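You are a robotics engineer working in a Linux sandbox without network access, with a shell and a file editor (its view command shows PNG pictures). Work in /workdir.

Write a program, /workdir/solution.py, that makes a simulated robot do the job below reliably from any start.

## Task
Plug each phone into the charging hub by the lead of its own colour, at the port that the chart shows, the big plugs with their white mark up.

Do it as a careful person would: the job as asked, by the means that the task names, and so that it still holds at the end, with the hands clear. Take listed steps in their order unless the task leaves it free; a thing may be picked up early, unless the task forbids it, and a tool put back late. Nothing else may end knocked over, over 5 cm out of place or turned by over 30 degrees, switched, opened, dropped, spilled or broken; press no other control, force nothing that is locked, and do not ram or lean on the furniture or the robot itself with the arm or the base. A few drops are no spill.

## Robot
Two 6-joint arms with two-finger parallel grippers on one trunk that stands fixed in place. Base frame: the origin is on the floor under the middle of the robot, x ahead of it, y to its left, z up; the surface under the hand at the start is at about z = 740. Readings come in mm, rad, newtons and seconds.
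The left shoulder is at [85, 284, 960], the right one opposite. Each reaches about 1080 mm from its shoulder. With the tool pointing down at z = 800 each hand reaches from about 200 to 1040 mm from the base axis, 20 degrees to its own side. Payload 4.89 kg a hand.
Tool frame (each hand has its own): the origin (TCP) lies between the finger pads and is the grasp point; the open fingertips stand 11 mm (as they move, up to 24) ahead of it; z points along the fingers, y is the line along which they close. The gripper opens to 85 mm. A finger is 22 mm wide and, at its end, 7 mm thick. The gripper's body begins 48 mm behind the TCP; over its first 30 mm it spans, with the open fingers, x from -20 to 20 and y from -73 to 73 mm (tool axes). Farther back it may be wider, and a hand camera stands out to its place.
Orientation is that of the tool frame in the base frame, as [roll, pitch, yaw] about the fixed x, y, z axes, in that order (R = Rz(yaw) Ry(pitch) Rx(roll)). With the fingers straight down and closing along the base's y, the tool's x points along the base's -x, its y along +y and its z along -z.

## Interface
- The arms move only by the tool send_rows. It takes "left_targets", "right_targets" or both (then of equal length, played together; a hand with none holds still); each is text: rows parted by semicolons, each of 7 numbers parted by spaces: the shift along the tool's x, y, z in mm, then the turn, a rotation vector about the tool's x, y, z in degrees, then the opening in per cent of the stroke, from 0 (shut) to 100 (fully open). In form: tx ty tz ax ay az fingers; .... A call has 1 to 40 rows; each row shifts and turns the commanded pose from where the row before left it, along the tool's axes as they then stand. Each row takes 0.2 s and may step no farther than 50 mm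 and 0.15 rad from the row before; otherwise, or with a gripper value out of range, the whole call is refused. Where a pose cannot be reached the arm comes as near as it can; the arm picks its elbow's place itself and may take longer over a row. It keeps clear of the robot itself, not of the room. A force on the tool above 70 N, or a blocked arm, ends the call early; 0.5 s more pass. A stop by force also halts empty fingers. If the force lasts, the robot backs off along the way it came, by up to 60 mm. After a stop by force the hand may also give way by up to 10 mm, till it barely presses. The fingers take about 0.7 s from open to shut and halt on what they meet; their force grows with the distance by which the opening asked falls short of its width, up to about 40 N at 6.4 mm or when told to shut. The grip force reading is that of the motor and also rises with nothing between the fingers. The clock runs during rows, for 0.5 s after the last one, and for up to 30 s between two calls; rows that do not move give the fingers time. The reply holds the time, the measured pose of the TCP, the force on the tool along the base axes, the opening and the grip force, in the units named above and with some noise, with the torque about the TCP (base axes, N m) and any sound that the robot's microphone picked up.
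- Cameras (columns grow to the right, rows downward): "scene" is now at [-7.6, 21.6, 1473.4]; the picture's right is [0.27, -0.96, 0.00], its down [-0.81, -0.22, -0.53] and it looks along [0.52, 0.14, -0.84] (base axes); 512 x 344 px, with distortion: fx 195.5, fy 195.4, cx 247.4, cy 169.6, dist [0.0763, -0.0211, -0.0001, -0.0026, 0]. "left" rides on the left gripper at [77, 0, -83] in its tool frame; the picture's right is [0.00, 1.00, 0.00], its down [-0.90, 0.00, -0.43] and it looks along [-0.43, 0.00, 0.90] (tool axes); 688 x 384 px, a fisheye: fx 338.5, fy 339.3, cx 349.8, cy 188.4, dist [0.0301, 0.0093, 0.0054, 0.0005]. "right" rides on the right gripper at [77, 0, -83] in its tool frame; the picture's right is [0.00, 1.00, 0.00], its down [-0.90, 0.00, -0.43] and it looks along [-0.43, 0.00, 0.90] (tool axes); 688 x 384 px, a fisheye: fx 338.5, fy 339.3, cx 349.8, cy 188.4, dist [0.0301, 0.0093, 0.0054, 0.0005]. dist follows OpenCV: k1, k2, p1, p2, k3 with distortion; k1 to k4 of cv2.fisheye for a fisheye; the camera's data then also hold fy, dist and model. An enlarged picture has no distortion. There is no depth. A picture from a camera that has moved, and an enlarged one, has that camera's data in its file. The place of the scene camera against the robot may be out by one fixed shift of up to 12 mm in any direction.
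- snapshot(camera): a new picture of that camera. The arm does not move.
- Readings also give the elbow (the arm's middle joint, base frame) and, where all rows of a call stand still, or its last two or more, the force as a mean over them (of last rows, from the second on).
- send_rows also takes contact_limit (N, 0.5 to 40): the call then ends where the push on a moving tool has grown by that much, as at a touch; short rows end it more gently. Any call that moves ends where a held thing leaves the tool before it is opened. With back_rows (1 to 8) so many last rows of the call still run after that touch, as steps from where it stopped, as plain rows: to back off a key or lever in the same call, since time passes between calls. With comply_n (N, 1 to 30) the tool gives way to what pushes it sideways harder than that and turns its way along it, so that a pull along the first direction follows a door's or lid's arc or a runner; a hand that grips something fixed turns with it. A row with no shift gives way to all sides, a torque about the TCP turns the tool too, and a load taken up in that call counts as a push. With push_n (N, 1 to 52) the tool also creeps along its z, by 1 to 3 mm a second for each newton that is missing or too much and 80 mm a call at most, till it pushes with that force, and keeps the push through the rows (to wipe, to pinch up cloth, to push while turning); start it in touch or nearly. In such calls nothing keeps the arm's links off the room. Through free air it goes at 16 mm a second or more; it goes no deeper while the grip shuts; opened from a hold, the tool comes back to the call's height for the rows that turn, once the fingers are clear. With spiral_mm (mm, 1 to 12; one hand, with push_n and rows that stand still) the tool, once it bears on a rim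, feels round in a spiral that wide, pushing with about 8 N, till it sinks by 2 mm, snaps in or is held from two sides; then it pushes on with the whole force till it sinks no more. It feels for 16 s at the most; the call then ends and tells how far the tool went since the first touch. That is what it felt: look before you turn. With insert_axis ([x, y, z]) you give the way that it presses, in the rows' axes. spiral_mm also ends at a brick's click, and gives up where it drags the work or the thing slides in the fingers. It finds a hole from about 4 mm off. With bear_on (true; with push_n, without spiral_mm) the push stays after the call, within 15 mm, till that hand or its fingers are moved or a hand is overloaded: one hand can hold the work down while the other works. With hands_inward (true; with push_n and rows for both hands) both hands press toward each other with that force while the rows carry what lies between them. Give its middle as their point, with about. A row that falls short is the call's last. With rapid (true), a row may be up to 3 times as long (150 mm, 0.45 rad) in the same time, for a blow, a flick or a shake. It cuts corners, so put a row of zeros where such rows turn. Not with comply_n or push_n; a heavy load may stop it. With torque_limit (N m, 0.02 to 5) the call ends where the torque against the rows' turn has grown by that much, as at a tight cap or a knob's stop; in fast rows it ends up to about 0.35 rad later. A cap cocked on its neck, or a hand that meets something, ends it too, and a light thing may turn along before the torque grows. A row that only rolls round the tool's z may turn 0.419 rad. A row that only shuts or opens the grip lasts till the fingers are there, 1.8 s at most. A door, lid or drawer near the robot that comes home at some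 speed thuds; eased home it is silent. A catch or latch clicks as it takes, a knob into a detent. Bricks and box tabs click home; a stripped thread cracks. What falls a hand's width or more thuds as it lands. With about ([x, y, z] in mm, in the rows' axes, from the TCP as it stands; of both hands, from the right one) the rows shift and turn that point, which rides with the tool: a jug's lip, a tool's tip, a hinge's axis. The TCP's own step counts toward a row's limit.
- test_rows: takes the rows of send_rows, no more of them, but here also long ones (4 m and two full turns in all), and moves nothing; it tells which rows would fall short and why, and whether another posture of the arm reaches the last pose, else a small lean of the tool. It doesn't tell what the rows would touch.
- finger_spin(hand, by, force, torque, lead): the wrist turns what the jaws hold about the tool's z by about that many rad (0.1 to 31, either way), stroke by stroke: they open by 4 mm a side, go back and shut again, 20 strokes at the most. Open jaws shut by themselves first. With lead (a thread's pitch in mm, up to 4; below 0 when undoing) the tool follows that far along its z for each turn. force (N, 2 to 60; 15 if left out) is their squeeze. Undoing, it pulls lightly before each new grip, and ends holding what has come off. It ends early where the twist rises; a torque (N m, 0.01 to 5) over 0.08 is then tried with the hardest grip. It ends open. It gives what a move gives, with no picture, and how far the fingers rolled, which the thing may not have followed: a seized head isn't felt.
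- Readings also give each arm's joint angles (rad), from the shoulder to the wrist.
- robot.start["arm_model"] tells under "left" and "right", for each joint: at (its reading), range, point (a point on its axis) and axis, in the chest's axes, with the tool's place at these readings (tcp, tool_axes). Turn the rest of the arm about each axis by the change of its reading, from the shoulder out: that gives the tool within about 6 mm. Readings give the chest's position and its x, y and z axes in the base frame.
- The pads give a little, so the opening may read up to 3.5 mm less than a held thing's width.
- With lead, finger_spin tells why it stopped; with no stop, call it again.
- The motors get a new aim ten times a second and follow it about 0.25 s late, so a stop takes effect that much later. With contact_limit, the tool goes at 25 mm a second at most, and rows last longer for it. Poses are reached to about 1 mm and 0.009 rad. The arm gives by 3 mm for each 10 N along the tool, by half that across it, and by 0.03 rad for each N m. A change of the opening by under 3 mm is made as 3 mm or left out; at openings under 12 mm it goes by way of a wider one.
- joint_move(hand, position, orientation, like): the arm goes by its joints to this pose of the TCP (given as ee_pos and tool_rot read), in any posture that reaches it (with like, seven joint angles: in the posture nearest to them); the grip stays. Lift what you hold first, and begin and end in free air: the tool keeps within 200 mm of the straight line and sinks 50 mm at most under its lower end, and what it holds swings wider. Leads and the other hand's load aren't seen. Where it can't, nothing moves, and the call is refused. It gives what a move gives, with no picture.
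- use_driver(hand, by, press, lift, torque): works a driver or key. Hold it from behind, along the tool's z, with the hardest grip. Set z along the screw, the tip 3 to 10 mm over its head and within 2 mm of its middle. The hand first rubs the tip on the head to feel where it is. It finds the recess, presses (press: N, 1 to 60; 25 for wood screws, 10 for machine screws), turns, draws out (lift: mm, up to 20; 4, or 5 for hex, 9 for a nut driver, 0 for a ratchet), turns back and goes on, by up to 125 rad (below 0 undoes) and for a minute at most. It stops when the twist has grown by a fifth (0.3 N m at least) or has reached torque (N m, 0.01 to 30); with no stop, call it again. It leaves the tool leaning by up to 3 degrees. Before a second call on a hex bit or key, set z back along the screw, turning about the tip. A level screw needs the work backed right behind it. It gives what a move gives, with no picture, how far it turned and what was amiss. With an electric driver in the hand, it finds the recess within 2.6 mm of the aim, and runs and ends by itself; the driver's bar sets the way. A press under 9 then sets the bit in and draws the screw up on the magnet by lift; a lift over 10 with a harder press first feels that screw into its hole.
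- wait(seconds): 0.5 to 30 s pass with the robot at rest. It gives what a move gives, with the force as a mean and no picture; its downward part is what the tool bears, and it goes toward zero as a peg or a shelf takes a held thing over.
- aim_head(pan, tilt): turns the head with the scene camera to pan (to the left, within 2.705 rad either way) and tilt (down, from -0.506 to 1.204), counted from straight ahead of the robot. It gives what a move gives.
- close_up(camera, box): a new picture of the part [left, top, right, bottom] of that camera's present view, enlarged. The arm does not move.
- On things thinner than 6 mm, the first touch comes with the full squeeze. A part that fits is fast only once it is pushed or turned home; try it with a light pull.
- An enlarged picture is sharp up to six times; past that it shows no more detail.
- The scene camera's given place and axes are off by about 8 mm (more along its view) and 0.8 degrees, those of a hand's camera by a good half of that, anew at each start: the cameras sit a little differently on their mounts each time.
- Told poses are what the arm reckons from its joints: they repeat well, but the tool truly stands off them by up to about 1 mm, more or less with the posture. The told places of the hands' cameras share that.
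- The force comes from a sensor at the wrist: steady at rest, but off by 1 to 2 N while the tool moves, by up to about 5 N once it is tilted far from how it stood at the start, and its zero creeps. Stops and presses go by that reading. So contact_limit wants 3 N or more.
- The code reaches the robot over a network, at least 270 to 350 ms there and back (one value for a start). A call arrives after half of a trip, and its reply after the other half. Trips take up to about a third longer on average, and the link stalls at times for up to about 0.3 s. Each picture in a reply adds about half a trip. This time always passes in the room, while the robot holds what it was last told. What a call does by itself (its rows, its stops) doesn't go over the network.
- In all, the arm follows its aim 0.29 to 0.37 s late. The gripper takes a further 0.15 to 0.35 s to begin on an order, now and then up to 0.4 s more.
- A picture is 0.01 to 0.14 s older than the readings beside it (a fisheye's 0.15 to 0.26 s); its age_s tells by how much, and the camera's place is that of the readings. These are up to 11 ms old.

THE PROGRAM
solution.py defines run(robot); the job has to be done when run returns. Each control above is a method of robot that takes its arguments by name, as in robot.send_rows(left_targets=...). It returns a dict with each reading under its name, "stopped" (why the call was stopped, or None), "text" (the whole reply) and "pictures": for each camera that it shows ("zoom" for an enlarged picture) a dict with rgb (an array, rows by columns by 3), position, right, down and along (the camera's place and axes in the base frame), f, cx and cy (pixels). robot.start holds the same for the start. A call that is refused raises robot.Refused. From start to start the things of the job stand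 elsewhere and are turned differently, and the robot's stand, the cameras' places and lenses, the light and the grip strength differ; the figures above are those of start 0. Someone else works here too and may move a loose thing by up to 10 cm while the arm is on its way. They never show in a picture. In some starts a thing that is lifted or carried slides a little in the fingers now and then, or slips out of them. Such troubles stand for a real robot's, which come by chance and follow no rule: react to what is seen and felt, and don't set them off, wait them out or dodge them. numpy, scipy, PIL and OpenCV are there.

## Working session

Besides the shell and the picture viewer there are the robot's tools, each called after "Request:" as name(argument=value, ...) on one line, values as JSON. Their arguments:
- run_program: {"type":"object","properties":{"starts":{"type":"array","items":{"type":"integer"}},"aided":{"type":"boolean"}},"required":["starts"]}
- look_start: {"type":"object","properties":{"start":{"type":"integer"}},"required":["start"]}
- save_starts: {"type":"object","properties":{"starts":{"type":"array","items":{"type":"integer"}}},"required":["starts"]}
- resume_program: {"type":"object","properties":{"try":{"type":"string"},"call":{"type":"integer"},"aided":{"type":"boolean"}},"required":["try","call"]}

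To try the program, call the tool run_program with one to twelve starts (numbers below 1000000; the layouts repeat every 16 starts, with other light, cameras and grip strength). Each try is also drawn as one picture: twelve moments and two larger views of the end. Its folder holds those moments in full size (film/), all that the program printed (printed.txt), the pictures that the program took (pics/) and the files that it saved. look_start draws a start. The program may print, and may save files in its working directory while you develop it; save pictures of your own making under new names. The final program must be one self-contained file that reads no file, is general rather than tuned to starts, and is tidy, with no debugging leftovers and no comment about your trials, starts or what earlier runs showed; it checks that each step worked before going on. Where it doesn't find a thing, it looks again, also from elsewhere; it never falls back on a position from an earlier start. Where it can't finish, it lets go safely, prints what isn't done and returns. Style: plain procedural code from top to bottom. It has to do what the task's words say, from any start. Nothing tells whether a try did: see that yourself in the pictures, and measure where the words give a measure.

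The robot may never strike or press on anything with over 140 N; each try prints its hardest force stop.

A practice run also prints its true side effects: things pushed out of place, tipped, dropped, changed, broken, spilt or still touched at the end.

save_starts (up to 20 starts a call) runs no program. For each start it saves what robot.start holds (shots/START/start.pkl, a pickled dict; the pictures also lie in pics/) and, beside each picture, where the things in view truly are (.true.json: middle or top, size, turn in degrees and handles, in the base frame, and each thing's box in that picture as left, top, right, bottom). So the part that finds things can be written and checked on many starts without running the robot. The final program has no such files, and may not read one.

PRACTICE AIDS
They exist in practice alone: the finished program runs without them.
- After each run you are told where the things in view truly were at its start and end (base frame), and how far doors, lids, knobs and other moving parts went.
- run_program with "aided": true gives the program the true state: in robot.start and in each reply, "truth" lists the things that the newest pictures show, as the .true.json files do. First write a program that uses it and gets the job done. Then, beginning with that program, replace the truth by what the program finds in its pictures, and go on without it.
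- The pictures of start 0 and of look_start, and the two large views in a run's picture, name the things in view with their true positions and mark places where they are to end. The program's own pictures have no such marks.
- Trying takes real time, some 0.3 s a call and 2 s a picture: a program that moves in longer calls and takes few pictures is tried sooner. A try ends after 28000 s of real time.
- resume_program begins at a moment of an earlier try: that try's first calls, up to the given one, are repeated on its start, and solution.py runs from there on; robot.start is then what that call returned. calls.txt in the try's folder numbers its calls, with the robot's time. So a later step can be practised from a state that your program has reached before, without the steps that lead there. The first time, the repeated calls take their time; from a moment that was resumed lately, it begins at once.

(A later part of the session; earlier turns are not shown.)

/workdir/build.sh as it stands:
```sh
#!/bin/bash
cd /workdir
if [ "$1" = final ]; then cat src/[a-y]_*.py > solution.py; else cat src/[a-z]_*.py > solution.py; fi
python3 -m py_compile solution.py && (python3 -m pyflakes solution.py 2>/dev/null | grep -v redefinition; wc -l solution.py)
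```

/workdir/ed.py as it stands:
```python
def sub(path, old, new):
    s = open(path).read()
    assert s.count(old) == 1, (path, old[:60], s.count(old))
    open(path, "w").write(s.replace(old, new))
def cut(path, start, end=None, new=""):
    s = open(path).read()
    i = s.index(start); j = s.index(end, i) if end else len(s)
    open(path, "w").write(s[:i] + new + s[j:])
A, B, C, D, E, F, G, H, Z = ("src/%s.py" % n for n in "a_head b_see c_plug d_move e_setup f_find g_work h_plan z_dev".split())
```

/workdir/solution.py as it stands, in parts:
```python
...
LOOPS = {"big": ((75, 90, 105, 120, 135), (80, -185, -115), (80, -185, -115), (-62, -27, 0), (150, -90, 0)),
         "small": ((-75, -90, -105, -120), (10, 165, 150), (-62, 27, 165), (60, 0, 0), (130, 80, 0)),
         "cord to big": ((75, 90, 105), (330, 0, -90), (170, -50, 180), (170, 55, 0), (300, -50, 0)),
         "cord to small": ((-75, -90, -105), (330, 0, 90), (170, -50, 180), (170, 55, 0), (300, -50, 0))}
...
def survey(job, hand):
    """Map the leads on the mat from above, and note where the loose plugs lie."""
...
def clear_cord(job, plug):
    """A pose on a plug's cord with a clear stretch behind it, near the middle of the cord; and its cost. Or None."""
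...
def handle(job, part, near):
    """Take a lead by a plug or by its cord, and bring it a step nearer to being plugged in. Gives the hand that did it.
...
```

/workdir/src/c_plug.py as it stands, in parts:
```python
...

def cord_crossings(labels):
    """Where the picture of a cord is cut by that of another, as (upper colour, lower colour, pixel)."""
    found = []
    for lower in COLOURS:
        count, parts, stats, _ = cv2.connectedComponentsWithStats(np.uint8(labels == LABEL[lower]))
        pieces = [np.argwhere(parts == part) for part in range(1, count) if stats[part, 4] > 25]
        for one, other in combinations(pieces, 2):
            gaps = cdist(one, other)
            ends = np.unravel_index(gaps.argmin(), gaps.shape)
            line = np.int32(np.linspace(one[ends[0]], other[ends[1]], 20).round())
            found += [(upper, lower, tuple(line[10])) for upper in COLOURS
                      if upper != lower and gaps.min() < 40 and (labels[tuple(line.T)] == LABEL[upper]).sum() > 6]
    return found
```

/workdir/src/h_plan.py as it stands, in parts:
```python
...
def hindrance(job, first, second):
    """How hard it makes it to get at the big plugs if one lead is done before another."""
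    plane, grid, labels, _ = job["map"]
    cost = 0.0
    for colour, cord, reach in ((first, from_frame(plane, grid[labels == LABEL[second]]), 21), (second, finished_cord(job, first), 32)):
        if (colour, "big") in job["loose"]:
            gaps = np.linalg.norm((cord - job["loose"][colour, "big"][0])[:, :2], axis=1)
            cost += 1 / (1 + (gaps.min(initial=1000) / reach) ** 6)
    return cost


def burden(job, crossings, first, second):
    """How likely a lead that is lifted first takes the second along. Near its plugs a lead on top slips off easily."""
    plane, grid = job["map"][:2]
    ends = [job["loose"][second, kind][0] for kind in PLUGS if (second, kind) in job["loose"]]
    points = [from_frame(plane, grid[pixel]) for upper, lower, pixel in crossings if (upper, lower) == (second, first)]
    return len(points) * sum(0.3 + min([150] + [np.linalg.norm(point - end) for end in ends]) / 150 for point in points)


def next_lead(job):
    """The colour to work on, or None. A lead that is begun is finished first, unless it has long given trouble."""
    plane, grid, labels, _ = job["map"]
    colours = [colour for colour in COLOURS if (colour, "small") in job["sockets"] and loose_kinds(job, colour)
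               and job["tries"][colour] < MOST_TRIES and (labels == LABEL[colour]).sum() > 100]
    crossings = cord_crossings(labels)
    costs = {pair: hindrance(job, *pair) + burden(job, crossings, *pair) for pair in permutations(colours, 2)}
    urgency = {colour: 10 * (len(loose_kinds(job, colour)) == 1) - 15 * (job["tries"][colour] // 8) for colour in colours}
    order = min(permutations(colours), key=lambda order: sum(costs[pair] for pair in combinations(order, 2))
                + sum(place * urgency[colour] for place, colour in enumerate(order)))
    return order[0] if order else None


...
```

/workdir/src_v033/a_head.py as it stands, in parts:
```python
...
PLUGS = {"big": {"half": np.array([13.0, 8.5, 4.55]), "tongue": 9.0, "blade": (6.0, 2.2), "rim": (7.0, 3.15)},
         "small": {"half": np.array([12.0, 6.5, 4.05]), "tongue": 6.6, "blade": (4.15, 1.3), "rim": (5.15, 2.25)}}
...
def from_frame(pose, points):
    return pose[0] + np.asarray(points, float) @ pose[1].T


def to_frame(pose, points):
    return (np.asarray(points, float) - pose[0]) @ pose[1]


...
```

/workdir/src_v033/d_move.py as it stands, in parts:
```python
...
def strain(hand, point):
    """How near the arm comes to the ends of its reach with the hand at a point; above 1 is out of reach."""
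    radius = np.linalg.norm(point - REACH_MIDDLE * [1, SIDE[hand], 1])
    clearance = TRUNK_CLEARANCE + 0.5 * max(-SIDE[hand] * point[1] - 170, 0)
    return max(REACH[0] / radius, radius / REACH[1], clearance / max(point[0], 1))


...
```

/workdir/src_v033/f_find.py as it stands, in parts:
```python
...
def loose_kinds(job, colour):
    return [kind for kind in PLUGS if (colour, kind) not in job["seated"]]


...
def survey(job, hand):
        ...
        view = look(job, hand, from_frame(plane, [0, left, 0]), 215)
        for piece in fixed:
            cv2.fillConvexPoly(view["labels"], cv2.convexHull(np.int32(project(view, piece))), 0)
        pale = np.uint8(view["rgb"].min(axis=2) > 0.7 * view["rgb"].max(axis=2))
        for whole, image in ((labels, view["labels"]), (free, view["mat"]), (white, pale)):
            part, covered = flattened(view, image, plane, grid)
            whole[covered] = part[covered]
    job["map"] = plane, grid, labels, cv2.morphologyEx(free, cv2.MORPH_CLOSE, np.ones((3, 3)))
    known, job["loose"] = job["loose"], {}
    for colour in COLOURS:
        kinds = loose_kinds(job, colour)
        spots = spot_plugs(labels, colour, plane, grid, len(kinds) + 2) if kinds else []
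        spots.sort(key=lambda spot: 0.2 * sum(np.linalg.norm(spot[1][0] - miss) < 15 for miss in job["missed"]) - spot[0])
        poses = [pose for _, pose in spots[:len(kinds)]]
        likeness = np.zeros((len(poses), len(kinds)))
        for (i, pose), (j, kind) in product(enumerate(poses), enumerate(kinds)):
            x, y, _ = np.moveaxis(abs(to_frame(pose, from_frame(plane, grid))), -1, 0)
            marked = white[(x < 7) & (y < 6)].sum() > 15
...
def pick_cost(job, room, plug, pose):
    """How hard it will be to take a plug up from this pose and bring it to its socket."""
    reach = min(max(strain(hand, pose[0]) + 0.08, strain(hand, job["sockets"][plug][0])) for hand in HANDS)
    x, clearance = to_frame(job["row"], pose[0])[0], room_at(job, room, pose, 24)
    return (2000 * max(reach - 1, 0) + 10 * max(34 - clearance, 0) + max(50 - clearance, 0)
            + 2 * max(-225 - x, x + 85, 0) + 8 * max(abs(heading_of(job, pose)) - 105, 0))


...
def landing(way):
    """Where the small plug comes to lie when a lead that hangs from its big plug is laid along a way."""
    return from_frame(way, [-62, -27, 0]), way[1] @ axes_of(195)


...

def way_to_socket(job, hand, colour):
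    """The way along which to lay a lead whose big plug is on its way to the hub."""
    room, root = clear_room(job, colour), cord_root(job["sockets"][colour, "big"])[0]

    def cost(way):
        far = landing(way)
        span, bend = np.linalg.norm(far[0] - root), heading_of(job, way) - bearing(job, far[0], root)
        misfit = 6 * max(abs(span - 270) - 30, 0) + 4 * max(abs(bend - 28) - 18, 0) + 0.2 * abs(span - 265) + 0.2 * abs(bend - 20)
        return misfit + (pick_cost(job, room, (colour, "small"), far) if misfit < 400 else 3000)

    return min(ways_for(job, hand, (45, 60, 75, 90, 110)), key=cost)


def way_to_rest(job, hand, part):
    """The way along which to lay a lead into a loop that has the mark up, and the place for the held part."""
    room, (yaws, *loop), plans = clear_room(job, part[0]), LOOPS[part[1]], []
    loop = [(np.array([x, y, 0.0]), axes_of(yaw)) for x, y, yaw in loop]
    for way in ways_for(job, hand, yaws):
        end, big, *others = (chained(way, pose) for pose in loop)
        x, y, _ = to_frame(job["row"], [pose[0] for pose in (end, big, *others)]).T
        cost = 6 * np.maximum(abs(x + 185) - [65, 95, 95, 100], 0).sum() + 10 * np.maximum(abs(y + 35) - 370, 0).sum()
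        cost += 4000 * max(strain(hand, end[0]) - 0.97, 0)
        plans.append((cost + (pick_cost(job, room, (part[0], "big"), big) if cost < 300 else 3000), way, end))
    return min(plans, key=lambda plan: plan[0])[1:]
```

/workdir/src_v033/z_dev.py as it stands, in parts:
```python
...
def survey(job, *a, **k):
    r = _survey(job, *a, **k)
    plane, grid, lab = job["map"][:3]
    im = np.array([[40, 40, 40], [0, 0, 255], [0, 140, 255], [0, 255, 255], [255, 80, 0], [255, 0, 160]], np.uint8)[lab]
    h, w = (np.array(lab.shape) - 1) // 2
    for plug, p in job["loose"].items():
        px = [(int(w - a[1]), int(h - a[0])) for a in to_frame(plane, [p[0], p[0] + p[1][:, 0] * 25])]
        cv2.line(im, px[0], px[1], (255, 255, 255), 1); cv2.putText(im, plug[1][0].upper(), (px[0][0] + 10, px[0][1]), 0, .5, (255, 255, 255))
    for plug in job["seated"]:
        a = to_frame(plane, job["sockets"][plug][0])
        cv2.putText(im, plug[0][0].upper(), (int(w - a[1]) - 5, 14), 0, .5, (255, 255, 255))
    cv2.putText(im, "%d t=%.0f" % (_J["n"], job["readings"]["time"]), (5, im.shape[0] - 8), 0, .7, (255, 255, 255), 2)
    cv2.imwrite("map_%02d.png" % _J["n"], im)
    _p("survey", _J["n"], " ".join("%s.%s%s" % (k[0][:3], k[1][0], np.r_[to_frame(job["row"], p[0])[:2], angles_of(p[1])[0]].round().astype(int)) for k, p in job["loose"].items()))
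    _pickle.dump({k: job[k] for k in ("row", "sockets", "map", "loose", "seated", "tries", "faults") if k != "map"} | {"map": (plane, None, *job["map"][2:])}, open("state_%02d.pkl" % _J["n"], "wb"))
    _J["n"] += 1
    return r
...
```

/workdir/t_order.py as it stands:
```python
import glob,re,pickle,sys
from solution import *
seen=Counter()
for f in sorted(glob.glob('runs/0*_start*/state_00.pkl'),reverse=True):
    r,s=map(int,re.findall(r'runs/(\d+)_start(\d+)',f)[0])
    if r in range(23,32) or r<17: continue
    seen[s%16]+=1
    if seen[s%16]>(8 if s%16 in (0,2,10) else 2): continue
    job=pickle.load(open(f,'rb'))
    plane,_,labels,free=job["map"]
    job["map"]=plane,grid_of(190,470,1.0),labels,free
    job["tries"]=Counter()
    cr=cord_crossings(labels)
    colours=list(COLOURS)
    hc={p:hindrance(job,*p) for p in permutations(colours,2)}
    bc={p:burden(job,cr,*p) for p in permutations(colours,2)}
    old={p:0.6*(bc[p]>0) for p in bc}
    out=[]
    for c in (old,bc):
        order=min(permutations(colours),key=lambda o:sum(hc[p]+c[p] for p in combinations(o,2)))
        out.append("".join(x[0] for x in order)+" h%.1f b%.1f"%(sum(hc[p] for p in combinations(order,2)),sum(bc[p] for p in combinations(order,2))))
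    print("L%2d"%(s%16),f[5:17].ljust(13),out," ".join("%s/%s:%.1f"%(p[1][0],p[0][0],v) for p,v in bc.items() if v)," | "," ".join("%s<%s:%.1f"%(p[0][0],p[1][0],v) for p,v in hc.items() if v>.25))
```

```bash
cd /workdir && python3 - <<'E'
from ed import *
cut(H, 'def burden(', 'def next_lead', '''def burden(job, first, second):
    """How likely a lead that is lifted first takes the second along. One that lies on it near a plug slips off easily."""
    ends = [job["loose"][second, kind][0] for kind in PLUGS if (second, kind) in job["loose"]]
    points = [point for upper, lower, point in job["crossings"] if (upper, lower) == (second, first)]
    woven = any((upper, lower) == (first, second) for upper, lower, _ in job["crossings"])
    return (1 + woven) * len(points) * sum(0.15 + min([150] + [np.linalg.norm(point - end) for end in ends]) / 300 for point in points)


''')
sub(H, '''    crossings = cord_crossings(labels)
    costs = {pair: hindrance(job, *pair) + burden(job, crossings, *pair) for pair in permutations(colours, 2)}''', '''    costs = {pair: hindrance(job, *pair) + burden(job, *pair) for pair in permutations(colours, 2)}''')
sub(H, '''    plane, grid, labels, _ = job["map"]
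    colours = [colour''', '''    labels = job["map"][2]
    colours = [colour''')
sub(C, '''def cord_crossings(labels):
    """Where the picture of a cord is cut by that of another, as (upper colour, lower colour, pixel)."""''', '''def cord_crossings(labels, plane, grid):
    """Where a cord is cut by another in a flattened label picture, as (upper colour, lower colour, point)."""''')
sub(C, "(upper, lower, tuple(line[10]))", "(upper, lower, from_frame(plane, grid[tuple(line[10])]))")
sub(F, '''    known, job["loose"] = job["loose"], {}
''', '''    job["crossings"] = cord_crossings(labels, plane, grid)
    known, job["loose"] = job["loose"], {}
''')
sub(F, '''def way_to_socket(job, hand, colour):''', '''def edge_cost(job, colour, way):
    """The risk that a loose lead which lies on this one comes along and is laid over the table's edge."""
    laden = any(lower == colour and len(loose_kinds(job, upper)) == 2 for upper, lower, _ in job["crossings"])
    return 3 * laden * max(-170 - to_frame(job["row"], landing(way)[0])[0], 0)


def way_to_socket(job, hand, colour):''')
sub(F, '''        return misfit + (pick_cost(job, room, (colour, "small"), far) if misfit < 400 else 3000)''', '''        return misfit + edge_cost(job, colour, way) + (pick_cost(job, room, (colour, "small"), far) if misfit < 400 else 3000)''')
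sub(F, '''        cost += 4000 * max(strain(hand, end[0]) - 0.97, 0)
''', '''        cost += 4000 * max(strain(hand, end[0]) - 0.97, 0) + edge_cost(job, part[0], way)
''')
sub(Z, '''    _pickle.dump({k: job[k] for k in ("row", "sockets", "map"''', '''    _p("crossings", " ".join("%s/%s" % (u[0], l[0]) for u, l, _ in job["crossings"]))
    _pickle.dump({k: job[k] for k in ("row", "sockets", "map"''')
E
sed -i 's/cr=cord_crossings(labels)/job["crossings"]=cord_crossings(labels,*job["map"][:2])/; s/burden(job,cr,\*p)/burden(job,*p)/; s/    job\["tries"\]=Counter()/    job["tries"]=Counter()\n    if ("red","big") not in job["sockets"]: continue/; s/8 if s%16 in (0,2,10) else 2/2/' t_order.py; ./build.sh final; python3 t_order.py | sort; cat x2.py; cat steps.py
```

```text
1480 solution.py
L 0 033_start64/  ['poryb h0.1 b3.0', 'pryob h1.3 b1.3'] o/r:1.3 r/o:3.0  |  r<o:1.2 y<r:1.0 b<o:1.0 b<p:0.8
L 0 033_start96/  ['poryb h0.1 b3.0', 'pryob h1.2 b1.3'] o/r:1.3 r/o:3.0  |  r<o:1.2 y<r:1.0 b<o:1.0 b<p:0.7
L 1 017_start17/  ['orypb h0.0 b0.0', 'orypb h0.0 b0.0']   |  y<r:1.0 y<o:1.0 b<p:1.0 p<y:1.0
L 2 033_start82/  ['orypb h0.4 b1.2', 'orypb h0.4 b1.2'] p/y:1.2 y/p:0.6  |  r<b:0.3 y<r:0.8 y<o:1.0 b<o:1.0 b<p:0.3 p<y:1.0
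L 2 033_start98/  ['obryp h0.5 b1.2', 'obryp h0.5 b1.2'] p/y:1.2 y/p:0.6  |  r<b:0.4 y<r:0.7 y<o:1.0 b<o:1.0 b<p:0.3 p<y:1.0
L 3 022_start35/  ['yopbr h1.3 b0.0', 'yopbr h1.3 b0.0'] y/p:0.6  |  r<o:0.6 r<b:1.2 o<y:1.0 y<r:1.0 b<p:1.0 p<y:0.6
L 4 022_start68/  ['orypb h0.7 b0.0', 'orypb h0.7 b0.0'] o/p:0.5  |  o<p:0.5 y<r:1.0 y<o:1.0 b<o:0.3 b<p:1.0 p<y:0.3
L 5 022_start85/  ['pobry h1.8 b0.0', 'orypb h1.2 b0.5'] p/o:0.5  |  r<o:0.6 o<p:0.9 y<r:1.0 b<p:1.0 p<o:0.9 p<y:0.8
L 6 017_start22/  ['roypb h0.1 b0.0', 'roypb h0.1 b0.0']   |  y<r:1.0 y<o:1.0 b<o:0.4 b<p:0.9 p<y:0.7
L 6 022_start54/  ['roypb h0.1 b0.0', 'roypb h0.1 b0.0']   |  y<r:1.0 y<o:0.9 b<o:0.4 b<p:0.9 p<y:0.7
L 7 022_start39/  ['brypo h0.9 b0.0', 'pobry h0.4 b0.3'] y/p:0.3  |  r<o:0.3 r<b:1.9 o<p:0.9 y<r:1.0 y<o:0.5
L 8 017_start24/  ['roypb h0.8 b0.0', 'roypb h0.8 b0.0'] r/o:0.5 o/p:0.7  |  r<b:0.3 y<o:1.0 y<p:0.4 b<r:1.0 p<y:0.8
L 9 022_start41/  ['rypob h0.3 b0.7', 'rypob h0.3 b0.7'] o/r:0.7 y/p:0.7  |  o<y:1.0 o<p:1.0 y<r:1.0 b<o:0.8 b<p:1.0 p<y:0.4
L10 033_start138  ['roypb h2.1 b1.3', 'ypbro h2.4 b0.7'] b/r:1.3 r/o:0.4 r/b:0.7  |  r<b:0.9 o<p:1.0 y<o:0.7 b<r:1.0 b<p:1.0 p<o:0.5 p<y:1.0
L10 033_start74/  ['roypb h2.0 b1.3', 'oypbr h2.0 b1.1'] b/r:1.3 r/o:0.4 r/b:0.7  |  r<b:0.9 o<p:1.0 y<o:0.7 b<r:1.0 b<p:1.0 p<o:0.5 p<y:1.0
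L11 022_start43/  ['ryopb h0.7 b0.6', 'ryopb h0.7 b0.6'] p/o:0.6  |  o<y:0.5 o<p:0.7 b<r:1.0 b<p:0.4 p<o:1.5
L12 022_start44/  ['rypob h2.6 b0.0', 'rypob h2.6 b0.0'] r/o:0.7 r/b:0.6  |  r<b:1.0 o<y:1.0 y<r:0.7 y<o:1.0 y<p:0.5 b<r:0.9 p<y:0.5
L13 017_start29/  ['oprby h0.6 b0.0', 'oprby h0.6 b0.0'] r/b:0.6  |  y<r:1.0 y<o:0.7 y<b:0.3 b<p:1.0
L14 022_start30/  ['orypb h0.2 b2.2', 'obryp h1.0 b0.0'] b/r:2.2  |  r<o:0.6 y<r:1.0 b<p:0.9 p<y:1.0
L15 017_start31/  ['orypb h0.2 b0.0', 'orypb h0.2 b0.0'] o/r:0.6 o/b:2.1  |  r<o:0.9 y<r:1.0 y<o:0.8 b<r:0.8 b<p:0.5

# ================= experiment: turn two leads over first
_plug_all = plug_all
def plug_all(job):
    for colour in ("blue", "yellow"):
        survey(job, "right")
        if (colour, "small") not in job["loose"]:
            continue
        CURL["small"] = 1
        job["rolls"][colour] = 180
        handle(job, (colour, "small"), job["loose"][colour, "small"])
        CURL["small"] = -1
        job["rolls"][colour] = 0
    job["loose"] = {}
    _plug_all(job)
import sys,re
def num(s): return " ".join("%d"%round(float(x)) for x in re.findall(r"-?\d+\.?\d*",s))
for run in sys.argv[1].split(","):
    lo=float(sys.argv[2]) if len(sys.argv)>2 else 0; hi=float(sys.argv[3]) if len(sys.argv)>3 else 1e9
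    print("==",run); cur=None; sv=0
    out=[]
    for l in open("runs/%s/dev.txt"%run):
        m=re.match(r"\s*([\d.]+) (.*)",l)
        if not m: out.append([0,l.rstrip()]); continue
        t=float(m[1]); s=m[2].strip()
        if s.startswith("survey"): sv=s.split()[1]
        elif s.startswith(">> handle"):
            m=re.search(r"\(\((\w+) (\w+)\) <\[(.*?)\] \[(.*?)\]",s); cur=[t,"%d m%s %s.%s [%s %s]"%(t,sv,m[1][:3],m[2][0],num(m[3]).rsplit(" ",1)[0],num(m[4]).split()[0])]; out.append(cur)
        elif cur is None: continue
        elif s.startswith("inspect"):
            m=re.search(r"\((\w)\w+ \w+\) -> (None|\((\w)\w+ <\[(.*?)\] \[(.*?)\])",s)
            cur[1]+=" %s:"%m[1].upper()+("NOTSEEN" if m[2]=="None" else "%s z%s %s"%(m[3],num(m[4]).split()[2],num(m[5])))
        elif s.startswith("measure_socket") and s.endswith("None"): cur[1]+=" NOSOCKET"
        elif s.startswith("choose_hold"):
            m=re.search(r"turn:([-\d.]+), back:([-\d.]+), ready:(\w)\w+, clutter:([\d.]+), back_out:([\d.]+)",s)
            cur[1]+=" NOHOLD" if not m else " h(b%d%s%s%s%s)"%(float(m[2])," rdy"*(m[3]=="T")," t%d"%float(m[1])*(float(m[1])!=0)," c%d"%float(m[4])*(float(m[4])>0)," bo%d"%float(m[5])*(float(m[5])>0))
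        elif s.startswith("grip") and s.endswith("None"): cur[1]+=" NOGRIP"
        elif s.startswith("expect"): m=re.search(r"<\[(.*?)\] \[(.*?)\]",s); cur[1]+=" far[%s %s]"%(num(m[1]).rsplit(" ",1)[0],num(m[2]).split()[0])
        elif s.startswith("hang") and s.endswith("False"): cur[1]+=" NOHANG"
        elif s.startswith("pay_out") and s.endswith("False"): cur[1]+=" NOPAY"
        elif s.startswith("held_pose") and s.endswith("None"): cur[1]+=" NOHELD"
        elif s.startswith("push_home"): cur[1]+=" push"+s.split()[-1][0]
        elif s.startswith("carry") and not s.endswith("None"): cur[1]+=" CARRYSTOP"
        elif s.startswith(">> lay_down"): m=re.findall(r"<\[(.*?)\] \[(.*?)\]",s)[-1]; cur[1]+=" lay[%s %s]"%(num(m[0]).rsplit(" ",1)[0],num(m[1]).split()[0])
        elif s.startswith(">> press_home"): cur[1]+=" PRESS"+re.search(r"\(\w+ \w+\)",s)[0]
        elif s.startswith("is_seated"):
            m=re.search(r"\((\w+) (\w+)\)\) -> (\w+)",s); me=cur[1].split()[2]=="%s.%s"%(m[1][:3],m[2][0])
            if m[3]=="False": cur[1]+=" UNSEATED(%s.%s)"%(m[1][:3],m[2][0])
            elif me: cur[1]+=" IN"
        elif s.startswith("mv") and " 7.0 " in s and "limit" in s: cur[1]+=" LIFTSTOP"
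        elif s.startswith("mv") and "stopped" in s and "limit" not in s: cur[1]+=" STOP(%s)"%s[s.index("stopped")+24:][:40]
        for w in ("pop","thud"):
            if "heard" in s and w in s and cur: cur[1]+=" "+w.upper()
    for t,s in out:
        if lo<=t<=hi or t==0: print(s)
```

```bash
cd /workdir && cat > x2.py <<'E'

# ================= experiment: start with leads turned over, or handled by their cords
import os as _os
START = int(_os.getcwd().split("start")[-1])
_plug_all = plug_all
def plug_all(job):
    mode = START // 1000
    if mode == 1:
        for colour in ("blue", "yellow"):
            survey(job, "right")
            if (colour, "small") not in job["loose"]:
                continue
            keep = LOOPS["small"]
            LOOPS["small"] = (tuple(-a for a in keep[0]), *[(x, -y, -a) for x, y, a in keep[1:]])
            job["rolls"][colour] = 180
            handle(job, (colour, "small"), job["loose"][colour, "small"])
            LOOPS["small"] = keep
            job["rolls"][colour] = 0
        job["loose"] = {}
    if mode == 2:
        for colour, kind in (("blue", "big"), ("yellow", "small")):
            survey(job, "right")
            cord = (colour, kind) in job["loose"] and clear_cord(job, (colour, kind))
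            if cord:
                handle(job, (colour, "cord to " + kind), cord[1])
    _plug_all(job)
E
cat src/[a-z]_*.py x2.py > solution.py; python3 -c "print([(s,s%16) for s in (144,160,154,170,142,146,1009,1014,1021,2001,2006,2013)])"
```

```text
[(144, 0), (160, 0), (154, 10), (170, 10), (142, 14), (146, 2), (1009, 1), (1014, 6), (1021, 13), (2001, 1), (2006, 6), (2013, 13)]
```

Request:
run_program(starts=[144,160,154,170,142,146,1009,1014,1021,2001,2006,2013])

```text
start 144: the program ran to its end; ended at 1099 s after 462 calls; force stops 0; side effects: none; picture: runs/034_start144/film.png
truly, at the start (base frame, mm): red lead middle [412.0, 190.0, 744.0]; big red plug middle [515.0, 245.0, 745.0], turned -83.0 degrees; small red plug middle [528.0, 160.0, 745.0], turned -84.0 degrees; yellow lead middle [488.0, -110.0, 742.0]; big yellow plug middle [607.0, -95.0, 744.0], turned -105.0 degrees; small yellow plug middle [583.0, -182.0, 744.0], turned -105.0 degrees; blue lead middle [418.0, 316.0, 742.0]; big blue plug middle [494.0, 409.0, 744.0], turned -61.0 degrees; small blue plug middle [537.0, 330.0, 744.0], turned -61.0 degrees; orange lead middle [467.0, 189.0, 743.0]; big orange plug middle [584.0, 163.0, 744.0], turned -126.0 degrees; small orange plug middle [530.0, 89.0, 744.0], turned -123.0 degrees; purple lead middle [355.0, -21.0, 742.0]; big purple plug middle [442.0, 60.0, 744.0], turned -69.0 degrees; small purple plug middle [474.0, -24.0, 744.0], turned -69.0 degrees
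truly, at the end (base frame, mm): red lead middle [532.0, 242.0, 771.0]; big red plug middle [617.0, 136.0, 772.0], turned -90.0 degrees; small red plug middle [617.0, 340.0, 772.0], turned -89.0 degrees; yellow lead middle [535.0, 149.0, 757.0]; big yellow plug middle [617.0, 64.0, 772.0], turned -90.0 degrees; small yellow plug middle [617.0, 250.0, 772.0], turned -88.0 degrees; blue lead middle [519.0, 64.0, 758.0]; big blue plug middle [617.0, 172.0, 773.0], turned -90.0 degrees; small blue plug middle [617.0, -50.0, 772.0], turned -90.0 degrees; orange lead middle [523.0, -16.0, 757.0]; big orange plug middle [617.0, 100.0, 772.0], turned -90.0 degrees; small orange plug middle [616.0, -140.0, 773.0], turned -91.0 degrees; purple lead middle [526.0, -100.0, 755.0]; big purple plug middle [617.0, 28.0, 772.0], turned -90.0 degrees; small purple plug middle [617.0, -230.0, 772.0], turned -91.0 degrees; boxed phone middle [485.0, -567.0, 748.0], turned 0.0 degrees
Chart: red 2, orange 3, yellow 4, blue 1, purple 5
All ten plugs are in.
time 1098.7 seated 10 tries {'red': 3}

start 160: the program ran to its end; ended at 1095 s after 461 calls; force stops 0; side effects: none; picture: runs/034_start160/film.png
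truly, at the start (base frame, mm): red lead middle [412.0, 190.0, 744.0]; big red plug middle [515.0, 245.0, 745.0], turned -83.0 degrees; small red plug middle [528.0, 160.0, 745.0], turned -84.0 degrees; yellow lead middle [488.0, -110.0, 742.0]; big yellow plug middle [607.0, -95.0, 744.0], turned -105.0 degrees; small yellow plug middle [583.0, -182.0, 744.0], turned -105.0 degrees; blue lead middle [418.0, 316.0, 742.0]; big blue plug middle [494.0, 409.0, 744.0], turned -61.0 degrees; small blue plug middle [537.0, 330.0, 744.0], turned -61.0 degrees; orange lead middle [467.0, 189.0, 743.0]; big orange plug middle [584.0, 163.0, 744.0], turned -126.0 degrees; small orange plug middle [530.0, 89.0, 744.0], turned -123.0 degrees; purple lead middle [355.0, -21.0, 742.0]; big purple plug middle [442.0, 60.0, 744.0], turned -69.0 degrees; small purple plug middle [474.0, -24.0, 744.0], turned -69.0 degrees
truly, at the end (base frame, mm): red lead middle [532.0, 242.0, 771.0]; big red plug middle [617.0, 136.0, 773.0], turned -91.0 degrees; small red plug middle [617.0, 340.0, 772.0], turned -89.0 degrees; yellow lead middle [536.0, 152.0, 756.0]; big yellow plug middle [617.0, 64.0, 772.0], turned -90.0 degrees; small yellow plug middle [617.0, 249.0, 772.0], turned -88.0 degrees; blue lead middle [519.0, 64.0, 757.0]; big blue plug middle [617.0, 172.0, 772.0], turned -90.0 degrees; small blue plug middle [617.0, -50.0, 772.0], turned -90.0 degrees; orange lead middle [523.0, -16.0, 755.0]; big orange plug middle [617.0, 100.0, 772.0], turned -90.0 degrees; small orange plug middle [617.0, -140.0, 772.0], turned -91.0 degrees; purple lead middle [526.0, -100.0, 755.0]; big purple plug middle [617.0, 28.0, 772.0], turned -89.0 degrees; small purple plug middle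 [617.0, -230.0, 772.0], turned -91.0 degrees; boxed phone middle [485.0, -567.0, 748.0], turned 0.0 degrees
Chart: red 2, orange 3, yellow 4, blue 1, purple 5
All ten plugs are in.
time 1095.0 seated 10 tries {'red': 3}

start 154: the program ran to its end; ended at 1158 s after 526 calls; force stops 0; side effects: none; picture: runs/034_start154/film.png
truly, at the start (base frame, mm): red lead middle [298.0, 113.0, 744.0]; big red plug middle [420.0, 100.0, 745.0], turned -119.0 degrees; small red plug middle [365.0, 12.0, 745.0], turned -121.0 degrees; yellow lead middle [260.0, -218.0, 742.0]; big yellow plug middle [380.0, -213.0, 744.0], turned -110.0 degrees; small yellow plug middle [349.0, -298.0, 744.0], turned -110.0 degrees; blue lead middle [351.0, 182.0, 743.0]; big blue plug middle [411.0, 285.0, 744.0], turned -52.0 degrees; small blue plug middle [466.0, 214.0, 744.0], turned -52.0 degrees; orange lead middle [353.0, 6.0, 742.0]; big orange plug middle [465.0, 47.0, 744.0], turned -92.0 degrees; small orange plug middle [462.0, -43.0, 744.0], turned -92.0 degrees; purple lead middle [282.0, -113.0, 742.0]; big purple plug middle [391.0, -63.0, 744.0], turned -87.0 degrees; small purple plug middle [395.0, -153.0, 744.0], turned -87.0 degrees; cable packet middle [535.0, -622.0, 750.0], turned -2.0 degrees
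truly, at the end (base frame, mm): red lead middle [424.0, 174.0, 767.0]; big red plug middle [517.0, 86.0, 772.0], turned -91.0 degrees; small red plug middle [516.0, 289.0, 772.0], turned -88.0 degrees; yellow lead middle [434.0, 109.0, 768.0]; big yellow plug middle [517.0, 14.0, 772.0], turned -91.0 degrees; small yellow plug middle [517.0, 200.0, 772.0], turned -88.0 degrees; blue lead middle [419.0, 11.0, 756.0]; big blue plug middle [517.0, 122.0, 772.0], turned -90.0 degrees; small blue plug middle [517.0, -100.0, 772.0], turned -90.0 degrees; orange lead middle [422.0, -76.0, 758.0]; big orange plug middle [517.0, 50.0, 772.0], turned -89.0 degrees; small orange plug middle [517.0, -190.0, 772.0], turned -90.0 degrees; purple lead middle [425.0, -150.0, 759.0]; big purple plug middle [517.0, -22.0, 772.0], turned -89.0 degrees; small purple plug middle [517.0, -280.0, 772.0], turned -90.0 degrees; boxed phone middle [385.0, -617.0, 748.0], turned 0.0 degrees
Chart: red 2, orange 3, yellow 4, blue 1, purple 5
All ten plugs are in.
time 1157.6 seated 10 tries {'ora': 3, 'pur': 3}

start 170: the program ran to its end; ended at 1109 s after 499 calls; force stops 0; side effects: none; picture: runs/034_start170/film.png
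truly, at the start (base frame, mm): red lead middle [298.0, 113.0, 744.0]; big red plug middle [420.0, 100.0, 745.0], turned -119.0 degrees; small red plug middle [365.0, 12.0, 745.0], turned -121.0 degrees; yellow lead middle [260.0, -218.0, 742.0]; big yellow plug middle [380.0, -213.0, 744.0], turned -110.0 degrees; small yellow plug middle [349.0, -298.0, 744.0], turned -110.0 degrees; blue lead middle [351.0, 182.0, 743.0]; big blue plug middle [411.0, 285.0, 744.0], turned -52.0 degrees; small blue plug middle [466.0, 214.0, 744.0], turned -52.0 degrees; orange lead middle [353.0, 6.0, 742.0]; big orange plug middle [465.0, 47.0, 744.0], turned -92.0 degrees; small orange plug middle [462.0, -43.0, 744.0], turned -92.0 degrees; purple lead middle [282.0, -113.0, 742.0]; big purple plug middle [391.0, -63.0, 744.0], turned -87.0 degrees; small purple plug middle [395.0, -153.0, 744.0], turned -87.0 degrees
truly, at the end (base frame, mm): red lead middle [426.0, 177.0, 768.0]; big red plug middle [517.0, 86.0, 772.0], turned -91.0 degrees; small red plug middle [517.0, 290.0, 772.0], turned -90.0 degrees; yellow lead middle [425.0, 105.0, 771.0]; big yellow plug middle [517.0, 14.0, 772.0], turned -91.0 degrees; small yellow plug middle [517.0, 200.0, 772.0], turned -90.0 degrees; blue lead middle [419.0, 12.0, 754.0]; big blue plug middle [517.0, 122.0, 772.0], turned -90.0 degrees; small blue plug middle [517.0, -100.0, 772.0], turned -91.0 degrees; orange lead middle [422.0, -70.0, 755.0]; big orange plug middle [517.0, 50.0, 772.0], turned -90.0 degrees; small orange plug middle [517.0, -190.0, 772.0], turned -91.0 degrees; purple lead middle [426.0, -150.0, 758.0]; big purple plug middle [517.0, -22.0, 772.0], turned -90.0 degrees; small purple plug middle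 [517.0, -280.0, 772.0], turned -90.0 degrees; boxed phone middle [385.0, -617.0, 748.0], turned 0.0 degrees
Chart: red 2, orange 3, yellow 4, blue 1, purple 5
All ten plugs are in.
time 1109.3 seated 10 tries {'ora': 3, 'pur': 3}

start 142: the program ran to its end; ended at 999 s after 427 calls; force stops 0; side effects: none; picture: runs/034_start142/film.png
truly, at the start (base frame, mm): red lead middle [317.0, 214.0, 742.0]; big red plug middle [434.0, 187.0, 744.0], turned -125.0 degrees; small red plug middle [382.0, 113.0, 744.0], turned -125.0 degrees; yellow lead middle [371.0, -309.0, 742.0]; big yellow plug middle [488.0, -282.0, 744.0], turned -99.0 degrees; small yellow plug middle [474.0, -370.0, 744.0], turned -99.0 degrees; blue lead middle [319.0, 305.0, 744.0]; big blue plug middle [438.0, 330.0, 744.0], turned -96.0 degrees; small blue plug middle [419.0, 257.0, 744.0], turned -92.0 degrees; orange lead middle [361.0, 59.0, 742.0]; big orange plug middle [484.0, 61.0, 744.0], turned -116.0 degrees; small orange plug middle [445.0, -20.0, 744.0], turned -116.0 degrees; purple lead middle [317.0, -144.0, 742.0]; big purple plug middle [429.0, -102.0, 744.0], turned -91.0 degrees; small purple plug middle [427.0, -192.0, 744.0], turned -91.0 degrees
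truly, at the end (base frame, mm): red lead middle [426.0, 185.0, 770.0]; big red plug middle [517.0, 86.0, 772.0], turned -90.0 degrees; small red plug middle [517.0, 290.0, 772.0], turned -90.0 degrees; yellow lead middle [426.0, 105.0, 770.0]; big yellow plug middle [517.0, 14.0, 772.0], turned -90.0 degrees; small yellow plug middle [517.0, 200.0, 772.0], turned -89.0 degrees; blue lead middle [420.0, 10.0, 753.0]; big blue plug middle [517.0, 122.0, 772.0], turned -90.0 degrees; small blue plug middle [517.0, -100.0, 772.0], turned -91.0 degrees; orange lead middle [422.0, -74.0, 755.0]; big orange plug middle [517.0, 50.0, 772.0], turned -90.0 degrees; small orange plug middle [517.0, -189.0, 772.0], turned -92.0 degrees; purple lead middle [426.0, -148.0, 758.0]; big purple plug middle [517.0, -22.0, 772.0], turned -89.0 degrees; small purple plug middle [517.0, -280.0, 772.0], turned -90.0 degrees; boxed phone middle [385.0, -617.0, 748.0], turned 0.0 degrees
Chart: red 2, orange 3, yellow 4, blue 1, purple 5
All ten plugs are in.
time 999.0 seated 10 tries {}

start 146: the program ran to its end; ended at 1046 s after 435 calls; force stops 0; side effects: none; picture: runs/034_start146/film.png
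truly, at the start (base frame, mm): red lead middle [428.0, 98.0, 742.0]; big red plug middle [545.0, 124.0, 744.0], turned -99.0 degrees; small red plug middle [530.0, 35.0, 744.0], turned -99.0 degrees; yellow lead middle [409.0, -285.0, 743.0]; big yellow plug middle [525.0, -311.0, 745.0], turned -124.0 degrees; small yellow plug middle [474.0, -385.0, 744.0], turned -124.0 degrees; blue lead middle [383.0, 290.0, 742.0]; big blue plug middle [499.0, 263.0, 744.0], turned -125.0 degrees; small blue plug middle [447.0, 190.0, 744.0], turned -125.0 degrees; orange lead middle [382.0, -113.0, 742.0]; big orange plug middle [444.0, -11.0, 744.0], turned -53.0 degrees; small orange plug middle [498.0, -83.0, 744.0], turned -53.0 degrees; purple lead middle [420.0, -259.0, 744.0]; big purple plug middle [506.0, -177.0, 744.0], turned -70.0 degrees; small purple plug middle [541.0, -262.0, 744.0], turned -69.0 degrees
truly, at the end (base frame, mm): red lead middle [476.0, 136.0, 770.0]; big red plug middle [567.0, 36.0, 772.0], turned -90.0 degrees; small red plug middle [567.0, 240.0, 772.0], turned -90.0 degrees; yellow lead middle [476.0, 54.0, 770.0]; big yellow plug middle [567.0, -36.0, 772.0], turned -90.0 degrees; small yellow plug middle [567.0, 150.0, 772.0], turned -89.0 degrees; blue lead middle [470.0, -40.0, 753.0]; big blue plug middle [567.0, 72.0, 772.0], turned -90.0 degrees; small blue plug middle [567.0, -150.0, 772.0], turned -90.0 degrees; orange lead middle [473.0, -125.0, 756.0]; big orange plug middle [567.0, 0.0, 772.0], turned -90.0 degrees; small orange plug middle [567.0, -239.0, 772.0], turned -91.0 degrees; purple lead middle [475.0, -199.0, 759.0]; big purple plug middle [567.0, -72.0, 772.0], turned -90.0 degrees; small purple plug middle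 [567.0, -330.0, 772.0], turned -90.0 degrees; boxed phone middle [435.0, -667.0, 748.0], turned 0.0 degrees
Chart: red 2, orange 3, yellow 4, blue 1, purple 5
All ten plugs are in.
time 1045.8 seated 10 tries {}

start 1009: the program ran to its end; ended at 1589 s after 630 calls; force stops 0; side effects: none; picture: runs/034_start1009/film.png
truly, at the start (base frame, mm): red lead middle [406.0, 54.0, 742.0]; big red plug middle [523.0, 75.0, 744.0], turned -102.0 degrees; small red plug middle [505.0, -13.0, 744.0], turned -102.0 degrees; yellow lead middle [342.0, -385.0, 742.0]; big yellow plug middle [453.0, -340.0, 744.0], turned -90.0 degrees; small yellow plug middle [453.0, -430.0, 744.0], turned -90.0 degrees; blue lead middle [325.0, 180.0, 742.0]; big blue plug middle [428.0, 240.0, 744.0], turned -82.0 degrees; small blue plug middle [440.0, 151.0, 744.0], turned -82.0 degrees; orange lead middle [382.0, -59.0, 742.0]; big orange plug middle [501.0, -59.0, 744.0], turned -112.0 degrees; small orange plug middle [467.0, -142.0, 744.0], turned -112.0 degrees; purple lead middle [394.0, -239.0, 742.0]; big purple plug middle [508.0, -201.0, 744.0], turned -94.0 degrees; small purple plug middle [501.0, -291.0, 744.0], turned -94.0 degrees; boxed phone middle [435.0, -717.0, 748.0], turned 0.0 degrees
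truly, at the end (base frame, mm): red lead middle [485.0, 90.0, 767.0]; big red plug middle [567.0, -14.0, 772.0], turned -91.0 degrees; small red plug middle [566.0, 189.0, 772.0], turned -88.0 degrees; yellow lead middle [533.0, 46.0, 763.0]; big yellow plug middle [567.0, -86.0, 772.0], turned -90.0 degrees; small yellow plug middle [567.0, 100.0, 772.0], turned -90.0 degrees; blue lead middle [497.0, -87.0, 754.0]; big blue plug middle [567.0, 22.0, 772.0], turned -90.0 degrees; small blue plug middle [567.0, -199.0, 772.0], turned -91.0 degrees; orange lead middle [473.0, -171.0, 754.0]; big orange plug middle [567.0, -50.0, 772.0], turned -90.0 degrees; small orange plug middle [567.0, -289.0, 772.0], turned -91.0 degrees; purple lead middle [476.0, -249.0, 757.0]; big purple plug middle [567.0, -122.0, 772.0], turned -90.0 degrees; small purple plug middle [567.0, -380.0, 772.0], turned -90.0 degrees; boxed phone middle [435.0, -717.0, 748.0], turned 0.0 degrees
Chart: red 2, orange 3, yellow 4, blue 1, purple 5
All ten plugs are in.
time 1589.2 seated 10 tries {'blu': 3, 'ora': 4, 'pur': 3}

start 1014: the program ran to its end; ended at 2311 s after 1024 calls; force stops 0; side effects: none; picture: runs/034_start1014/film.png
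truly, at the start (base frame, mm): red lead middle [346.0, 28.0, 742.0]; big red plug middle [455.0, 77.0, 744.0], turned -88.0 degrees; small red plug middle [458.0, -13.0, 744.0], turned -88.0 degrees; yellow lead middle [378.0, -443.0, 742.0]; big yellow plug middle [482.0, -384.0, 744.0], turned -82.0 degrees; small yellow plug middle [494.0, -473.0, 744.0], turned -82.0 degrees; blue lead middle [404.0, 228.0, 742.0]; big blue plug middle [523.0, 241.0, 744.0], turned -106.0 degrees; small blue plug middle [498.0, 155.0, 744.0], turned -106.0 degrees; orange lead middle [343.0, -67.0, 742.0]; big orange plug middle [472.0, -46.0, 744.0], turned -93.0 degrees; small orange plug middle [433.0, -120.0, 744.0], turned -94.0 degrees; purple lead middle [381.0, -185.0, 742.0]; big purple plug middle [499.0, -207.0, 744.0], turned -119.0 degrees; small purple plug middle [449.0, -282.0, 744.0], turned -123.0 degrees; boxed phone middle [435.0, -717.0, 748.0], turned 0.0 degrees
truly, at the end (base frame, mm): red lead middle [485.0, 58.0, 772.0]; big red plug middle [567.0, -14.0, 772.0], turned -90.0 degrees; small red plug middle [567.0, 190.0, 772.0], turned -89.0 degrees; yellow lead middle [491.0, 4.0, 762.0]; big yellow plug middle [567.0, -85.0, 772.0], turned -91.0 degrees; small yellow plug middle [567.0, 100.0, 772.0], turned -90.0 degrees; blue lead middle [470.0, -74.0, 767.0]; big blue plug middle [567.0, 22.0, 772.0], turned -90.0 degrees; small blue plug middle [567.0, -200.0, 771.0], turned -90.0 degrees; orange lead middle [473.0, -168.0, 754.0]; big orange plug middle [567.0, -50.0, 772.0], turned -90.0 degrees; small orange plug middle [567.0, -290.0, 772.0], turned -90.0 degrees; purple lead middle [476.0, -248.0, 755.0]; big purple plug middle [567.0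, -122.0, 772.0], turned -89.0 degrees; small purple plug middle [567.0, -380.0, 772.0], turned -91.0 degrees; boxed phone middle [435.0, -717.0, 748.0], turned 0.0 degrees
Chart: red 2, orange 3, yellow 4, blue 1, purple 5
All ten plugs are in.
time 2311.2 seated 10 tries {'yel': 5, 'blu': 11, 'ora': 6, 'red': 3}

start 1021: the program ran to its end; ended at 1280 s after 523 calls; force stops 0; side effects: none; picture: runs/034_start1021/film.png
truly, at the start (base frame, mm): red lead middle [284.0, 128.0, 744.0]; big red plug middle [397.0, 167.0, 744.0], turned -93.0 degrees; small red plug middle [392.0, 77.0, 744.0], turned -93.0 degrees; yellow lead middle [361.0, -250.0, 742.0]; big yellow plug middle [480.0, -233.0, 744.0], turned -103.0 degrees; small yellow plug middle [458.0, -320.0, 744.0], turned -104.0 degrees; blue lead middle [323.0, 185.0, 742.0]; big blue plug middle [437.0, 222.0, 744.0], turned -94.0 degrees; small blue plug middle [430.0, 132.0, 744.0], turned -94.0 degrees; orange lead middle [365.0, -13.0, 742.0]; big orange plug middle [468.0, 48.0, 744.0], turned -81.0 degrees; small orange plug middle [481.0, -41.0, 744.0], turned -81.0 degrees; purple lead middle [385.0, -148.0, 742.0]; big purple plug middle [493.0, -98.0, 744.0], turned -86.0 degrees; small purple plug middle [498.0, -188.0, 744.0], turned -87.0 degrees
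truly, at the end (base frame, mm): red lead middle [423.0, 176.0, 767.0]; big red plug middle [517.0, 86.0, 772.0], turned -90.0 degrees; small red plug middle [517.0, 290.0, 772.0], turned -90.0 degrees; yellow lead middle [435.0, 112.0, 759.0]; big yellow plug middle [517.0, 14.0, 772.0], turned -90.0 degrees; small yellow plug middle [517.0, 200.0, 772.0], turned -89.0 degrees; blue lead middle [420.0, 8.0, 753.0]; big blue plug middle [517.0, 122.0, 772.0], turned -88.0 degrees; small blue plug middle [517.0, -100.0, 772.0], turned -91.0 degrees; orange lead middle [422.0, -69.0, 757.0]; big orange plug middle [517.0, 50.0, 772.0], turned -90.0 degrees; small orange plug middle [517.0, -190.0, 772.0], turned -90.0 degrees; purple lead middle [426.0, -150.0, 755.0]; big purple plug middle [517.0, -22.0, 772.0], turned -89.0 degrees; small purple plug middle [517.0, -280.0, 772.0], turned -91.0 degrees; boxed phone middle [385.0, -617.0, 748.0], turned 0.0 degrees
Chart: red 2, orange 3, yellow 4, blue 1, purple 5
All ten plugs are in.
time 1279.8 seated 10 tries {'yel': 3}

start 2001: the program ran to its end; ended at 1215 s after 517 calls; force stops 0; side effects: none; picture: runs/034_start2001/film.png
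truly, at the start (base frame, mm): red lead middle [406.0, 53.0, 742.0]; big red plug middle [523.0, 75.0, 744.0], turned -102.0 degrees; small red plug middle [505.0, -13.0, 744.0], turned -102.0 degrees; yellow lead middle [342.0, -385.0, 742.0]; big yellow plug middle [453.0, -340.0, 744.0], turned -90.0 degrees; small yellow plug middle [452.0, -430.0, 744.0], turned -90.0 degrees; blue lead middle [325.0, 180.0, 742.0]; big blue plug middle [428.0, 240.0, 744.0], turned -82.0 degrees; small blue plug middle [440.0, 151.0, 744.0], turned -82.0 degrees; orange lead middle [382.0, -59.0, 742.0]; big orange plug middle [501.0, -59.0, 744.0], turned -112.0 degrees; small orange plug middle [467.0, -143.0, 744.0], turned -112.0 degrees; purple lead middle [394.0, -239.0, 742.0]; big purple plug middle [508.0, -201.0, 744.0], turned -94.0 degrees; small purple plug middle [501.0, -291.0, 744.0], turned -94.0 degrees; cable packet middle [585.0, -722.0, 750.0], turned -2.0 degrees
truly, at the end (base frame, mm): red lead middle [481.0, 89.0, 771.0]; big red plug middle [567.0, -14.0, 772.0], turned -90.0 degrees; small red plug middle [567.0, 190.0, 772.0], turned -89.0 degrees; yellow lead middle [474.0, 9.0, 770.0]; big yellow plug middle [567.0, -86.0, 772.0], turned -90.0 degrees; small yellow plug middle [567.0, 100.0, 772.0], turned -90.0 degrees; blue lead middle [470.0, -96.0, 754.0]; big blue plug middle [567.0, 22.0, 772.0], turned -89.0 degrees; small blue plug middle [567.0, -200.0, 772.0], turned -90.0 degrees; orange lead middle [473.0, -169.0, 756.0]; big orange plug middle [567.0, -50.0, 772.0], turned -89.0 degrees; small orange plug middle [567.0, -290.0, 772.0], turned -91.0 degrees; purple lead middle [476.0, -252.0, 755.0]; big purple plug middle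 [567.0, -122.0, 772.0], turned -89.0 degrees; small purple plug middle [567.0, -380.0, 772.0], turned -90.0 degrees; boxed phone middle [435.0, -717.0, 748.0], turned 0.0 degrees
Chart: red 2, orange 3, yellow 4, blue 1, purple 5
All ten plugs are in.
time 1214.3 seated 10 tries {'yel': 3}

start 2006: the program ran to its end; ended at 1131 s after 477 calls; force stops 0; side effects: none; picture: runs/034_start2006/film.png
truly, at the start (base frame, mm): red lead middle [346.0, 28.0, 742.0]; big red plug middle [455.0, 77.0, 744.0], turned -88.0 degrees; small red plug middle [458.0, -13.0, 744.0], turned -88.0 degrees; yellow lead middle [378.0, -444.0, 742.0]; big yellow plug middle [482.0, -384.0, 744.0], turned -82.0 degrees; small yellow plug middle [493.0, -474.0, 744.0], turned -82.0 degrees; blue lead middle [405.0, 228.0, 742.0]; big blue plug middle [523.0, 241.0, 744.0], turned -106.0 degrees; small blue plug middle [498.0, 154.0, 744.0], turned -106.0 degrees; orange lead middle [343.0, -67.0, 742.0]; big orange plug middle [472.0, -46.0, 744.0], turned -93.0 degrees; small orange plug middle [433.0, -120.0, 744.0], turned -94.0 degrees; purple lead middle [381.0, -185.0, 742.0]; big purple plug middle [499.0, -208.0, 744.0], turned -119.0 degrees; small purple plug middle [449.0, -282.0, 744.0], turned -123.0 degrees; cable packet middle [585.0, -722.0, 750.0], turned -2.0 degrees
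truly, at the end (base frame, mm): red lead middle [476.0, 82.0, 769.0]; big red plug middle [567.0, -14.0, 772.0], turned -91.0 degrees; small red plug middle [567.0, 190.0, 772.0], turned -90.0 degrees; yellow lead middle [475.0, 4.0, 774.0]; big yellow plug middle [567.0, -86.0, 772.0], turned -90.0 degrees; small yellow plug middle [567.0, 100.0, 772.0], turned -90.0 degrees; blue lead middle [469.0, -87.0, 754.0]; big blue plug middle [567.0, 22.0, 772.0], turned -90.0 degrees; small blue plug middle [567.0, -200.0, 772.0], turned -91.0 degrees; orange lead middle [472.0, -170.0, 754.0]; big orange plug middle [567.0, -50.0, 772.0], turned -89.0 degrees; small orange plug middle [567.0, -290.0, 772.0], turned -90.0 degrees; purple lead middle [476.0, -251.0, 758.0]; big purple plug middle [567.0, -122.0, 772.0], turned -90.0 degrees; small purple plug middle [567.0, -380.0, 772.0], turned -91.0 degrees; boxed phone middle [435.0, -717.0, 748.0], turned 0.0 degrees
Chart: red 2, orange 3, yellow 4, blue 1, purple 5
All ten plugs are in.
time 1130.8 seated 10 tries {}

start 2013: the program ran to its end; ended at 1305 s after 529 calls; force stops 0; side effects: none; picture: runs/034_start2013/film.png
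truly, at the start (base frame, mm): red lead middle [284.0, 128.0, 744.0]; big red plug middle [397.0, 167.0, 744.0], turned -93.0 degrees; small red plug middle [392.0, 77.0, 744.0], turned -93.0 degrees; yellow lead middle [361.0, -250.0, 742.0]; big yellow plug middle [480.0, -233.0, 744.0], turned -103.0 degrees; small yellow plug middle [458.0, -320.0, 744.0], turned -104.0 degrees; blue lead middle [323.0, 185.0, 742.0]; big blue plug middle [437.0, 222.0, 744.0], turned -94.0 degrees; small blue plug middle [430.0, 132.0, 744.0], turned -94.0 degrees; orange lead middle [365.0, -13.0, 742.0]; big orange plug middle [468.0, 48.0, 744.0], turned -81.0 degrees; small orange plug middle [481.0, -41.0, 744.0], turned -81.0 degrees; purple lead middle [385.0, -148.0, 742.0]; big purple plug middle [493.0, -98.0, 744.0], turned -86.0 degrees; small purple plug middle [498.0, -188.0, 744.0], turned -87.0 degrees
truly, at the end (base frame, mm): red lead middle [429.0, 193.0, 771.0]; big red plug middle [517.0, 86.0, 772.0], turned -91.0 degrees; small red plug middle [517.0, 290.0, 772.0], turned -90.0 degrees; yellow lead middle [425.0, 105.0, 774.0]; big yellow plug middle [517.0, 14.0, 772.0], turned -91.0 degrees; small yellow plug middle [517.0, 200.0, 772.0], turned -90.0 degrees; blue lead middle [419.0, 13.0, 755.0]; big blue plug middle [517.0, 122.0, 772.0], turned -89.0 degrees; small blue plug middle [517.0, -99.0, 772.0], turned -91.0 degrees; orange lead middle [423.0, -69.0, 754.0]; big orange plug middle [517.0, 50.0, 772.0], turned -90.0 degrees; small orange plug middle [517.0, -190.0, 772.0], turned -90.0 degrees; purple lead middle [426.0, -152.0, 755.0]; big purple plug middle [517.0, -22.0, 772.0], turned -90.0 degrees; small purple plug middle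 [517.0, -280.0, 772.0], turned -90.0 degrees; boxed phone middle [385.0, -617.0, 748.0], turned 0.0 degrees
Chart: red 2, orange 3, yellow 4, blue 1, purple 5
All ten plugs are in.
time 1305.0 seated 10 tries {'blu': 3}
```

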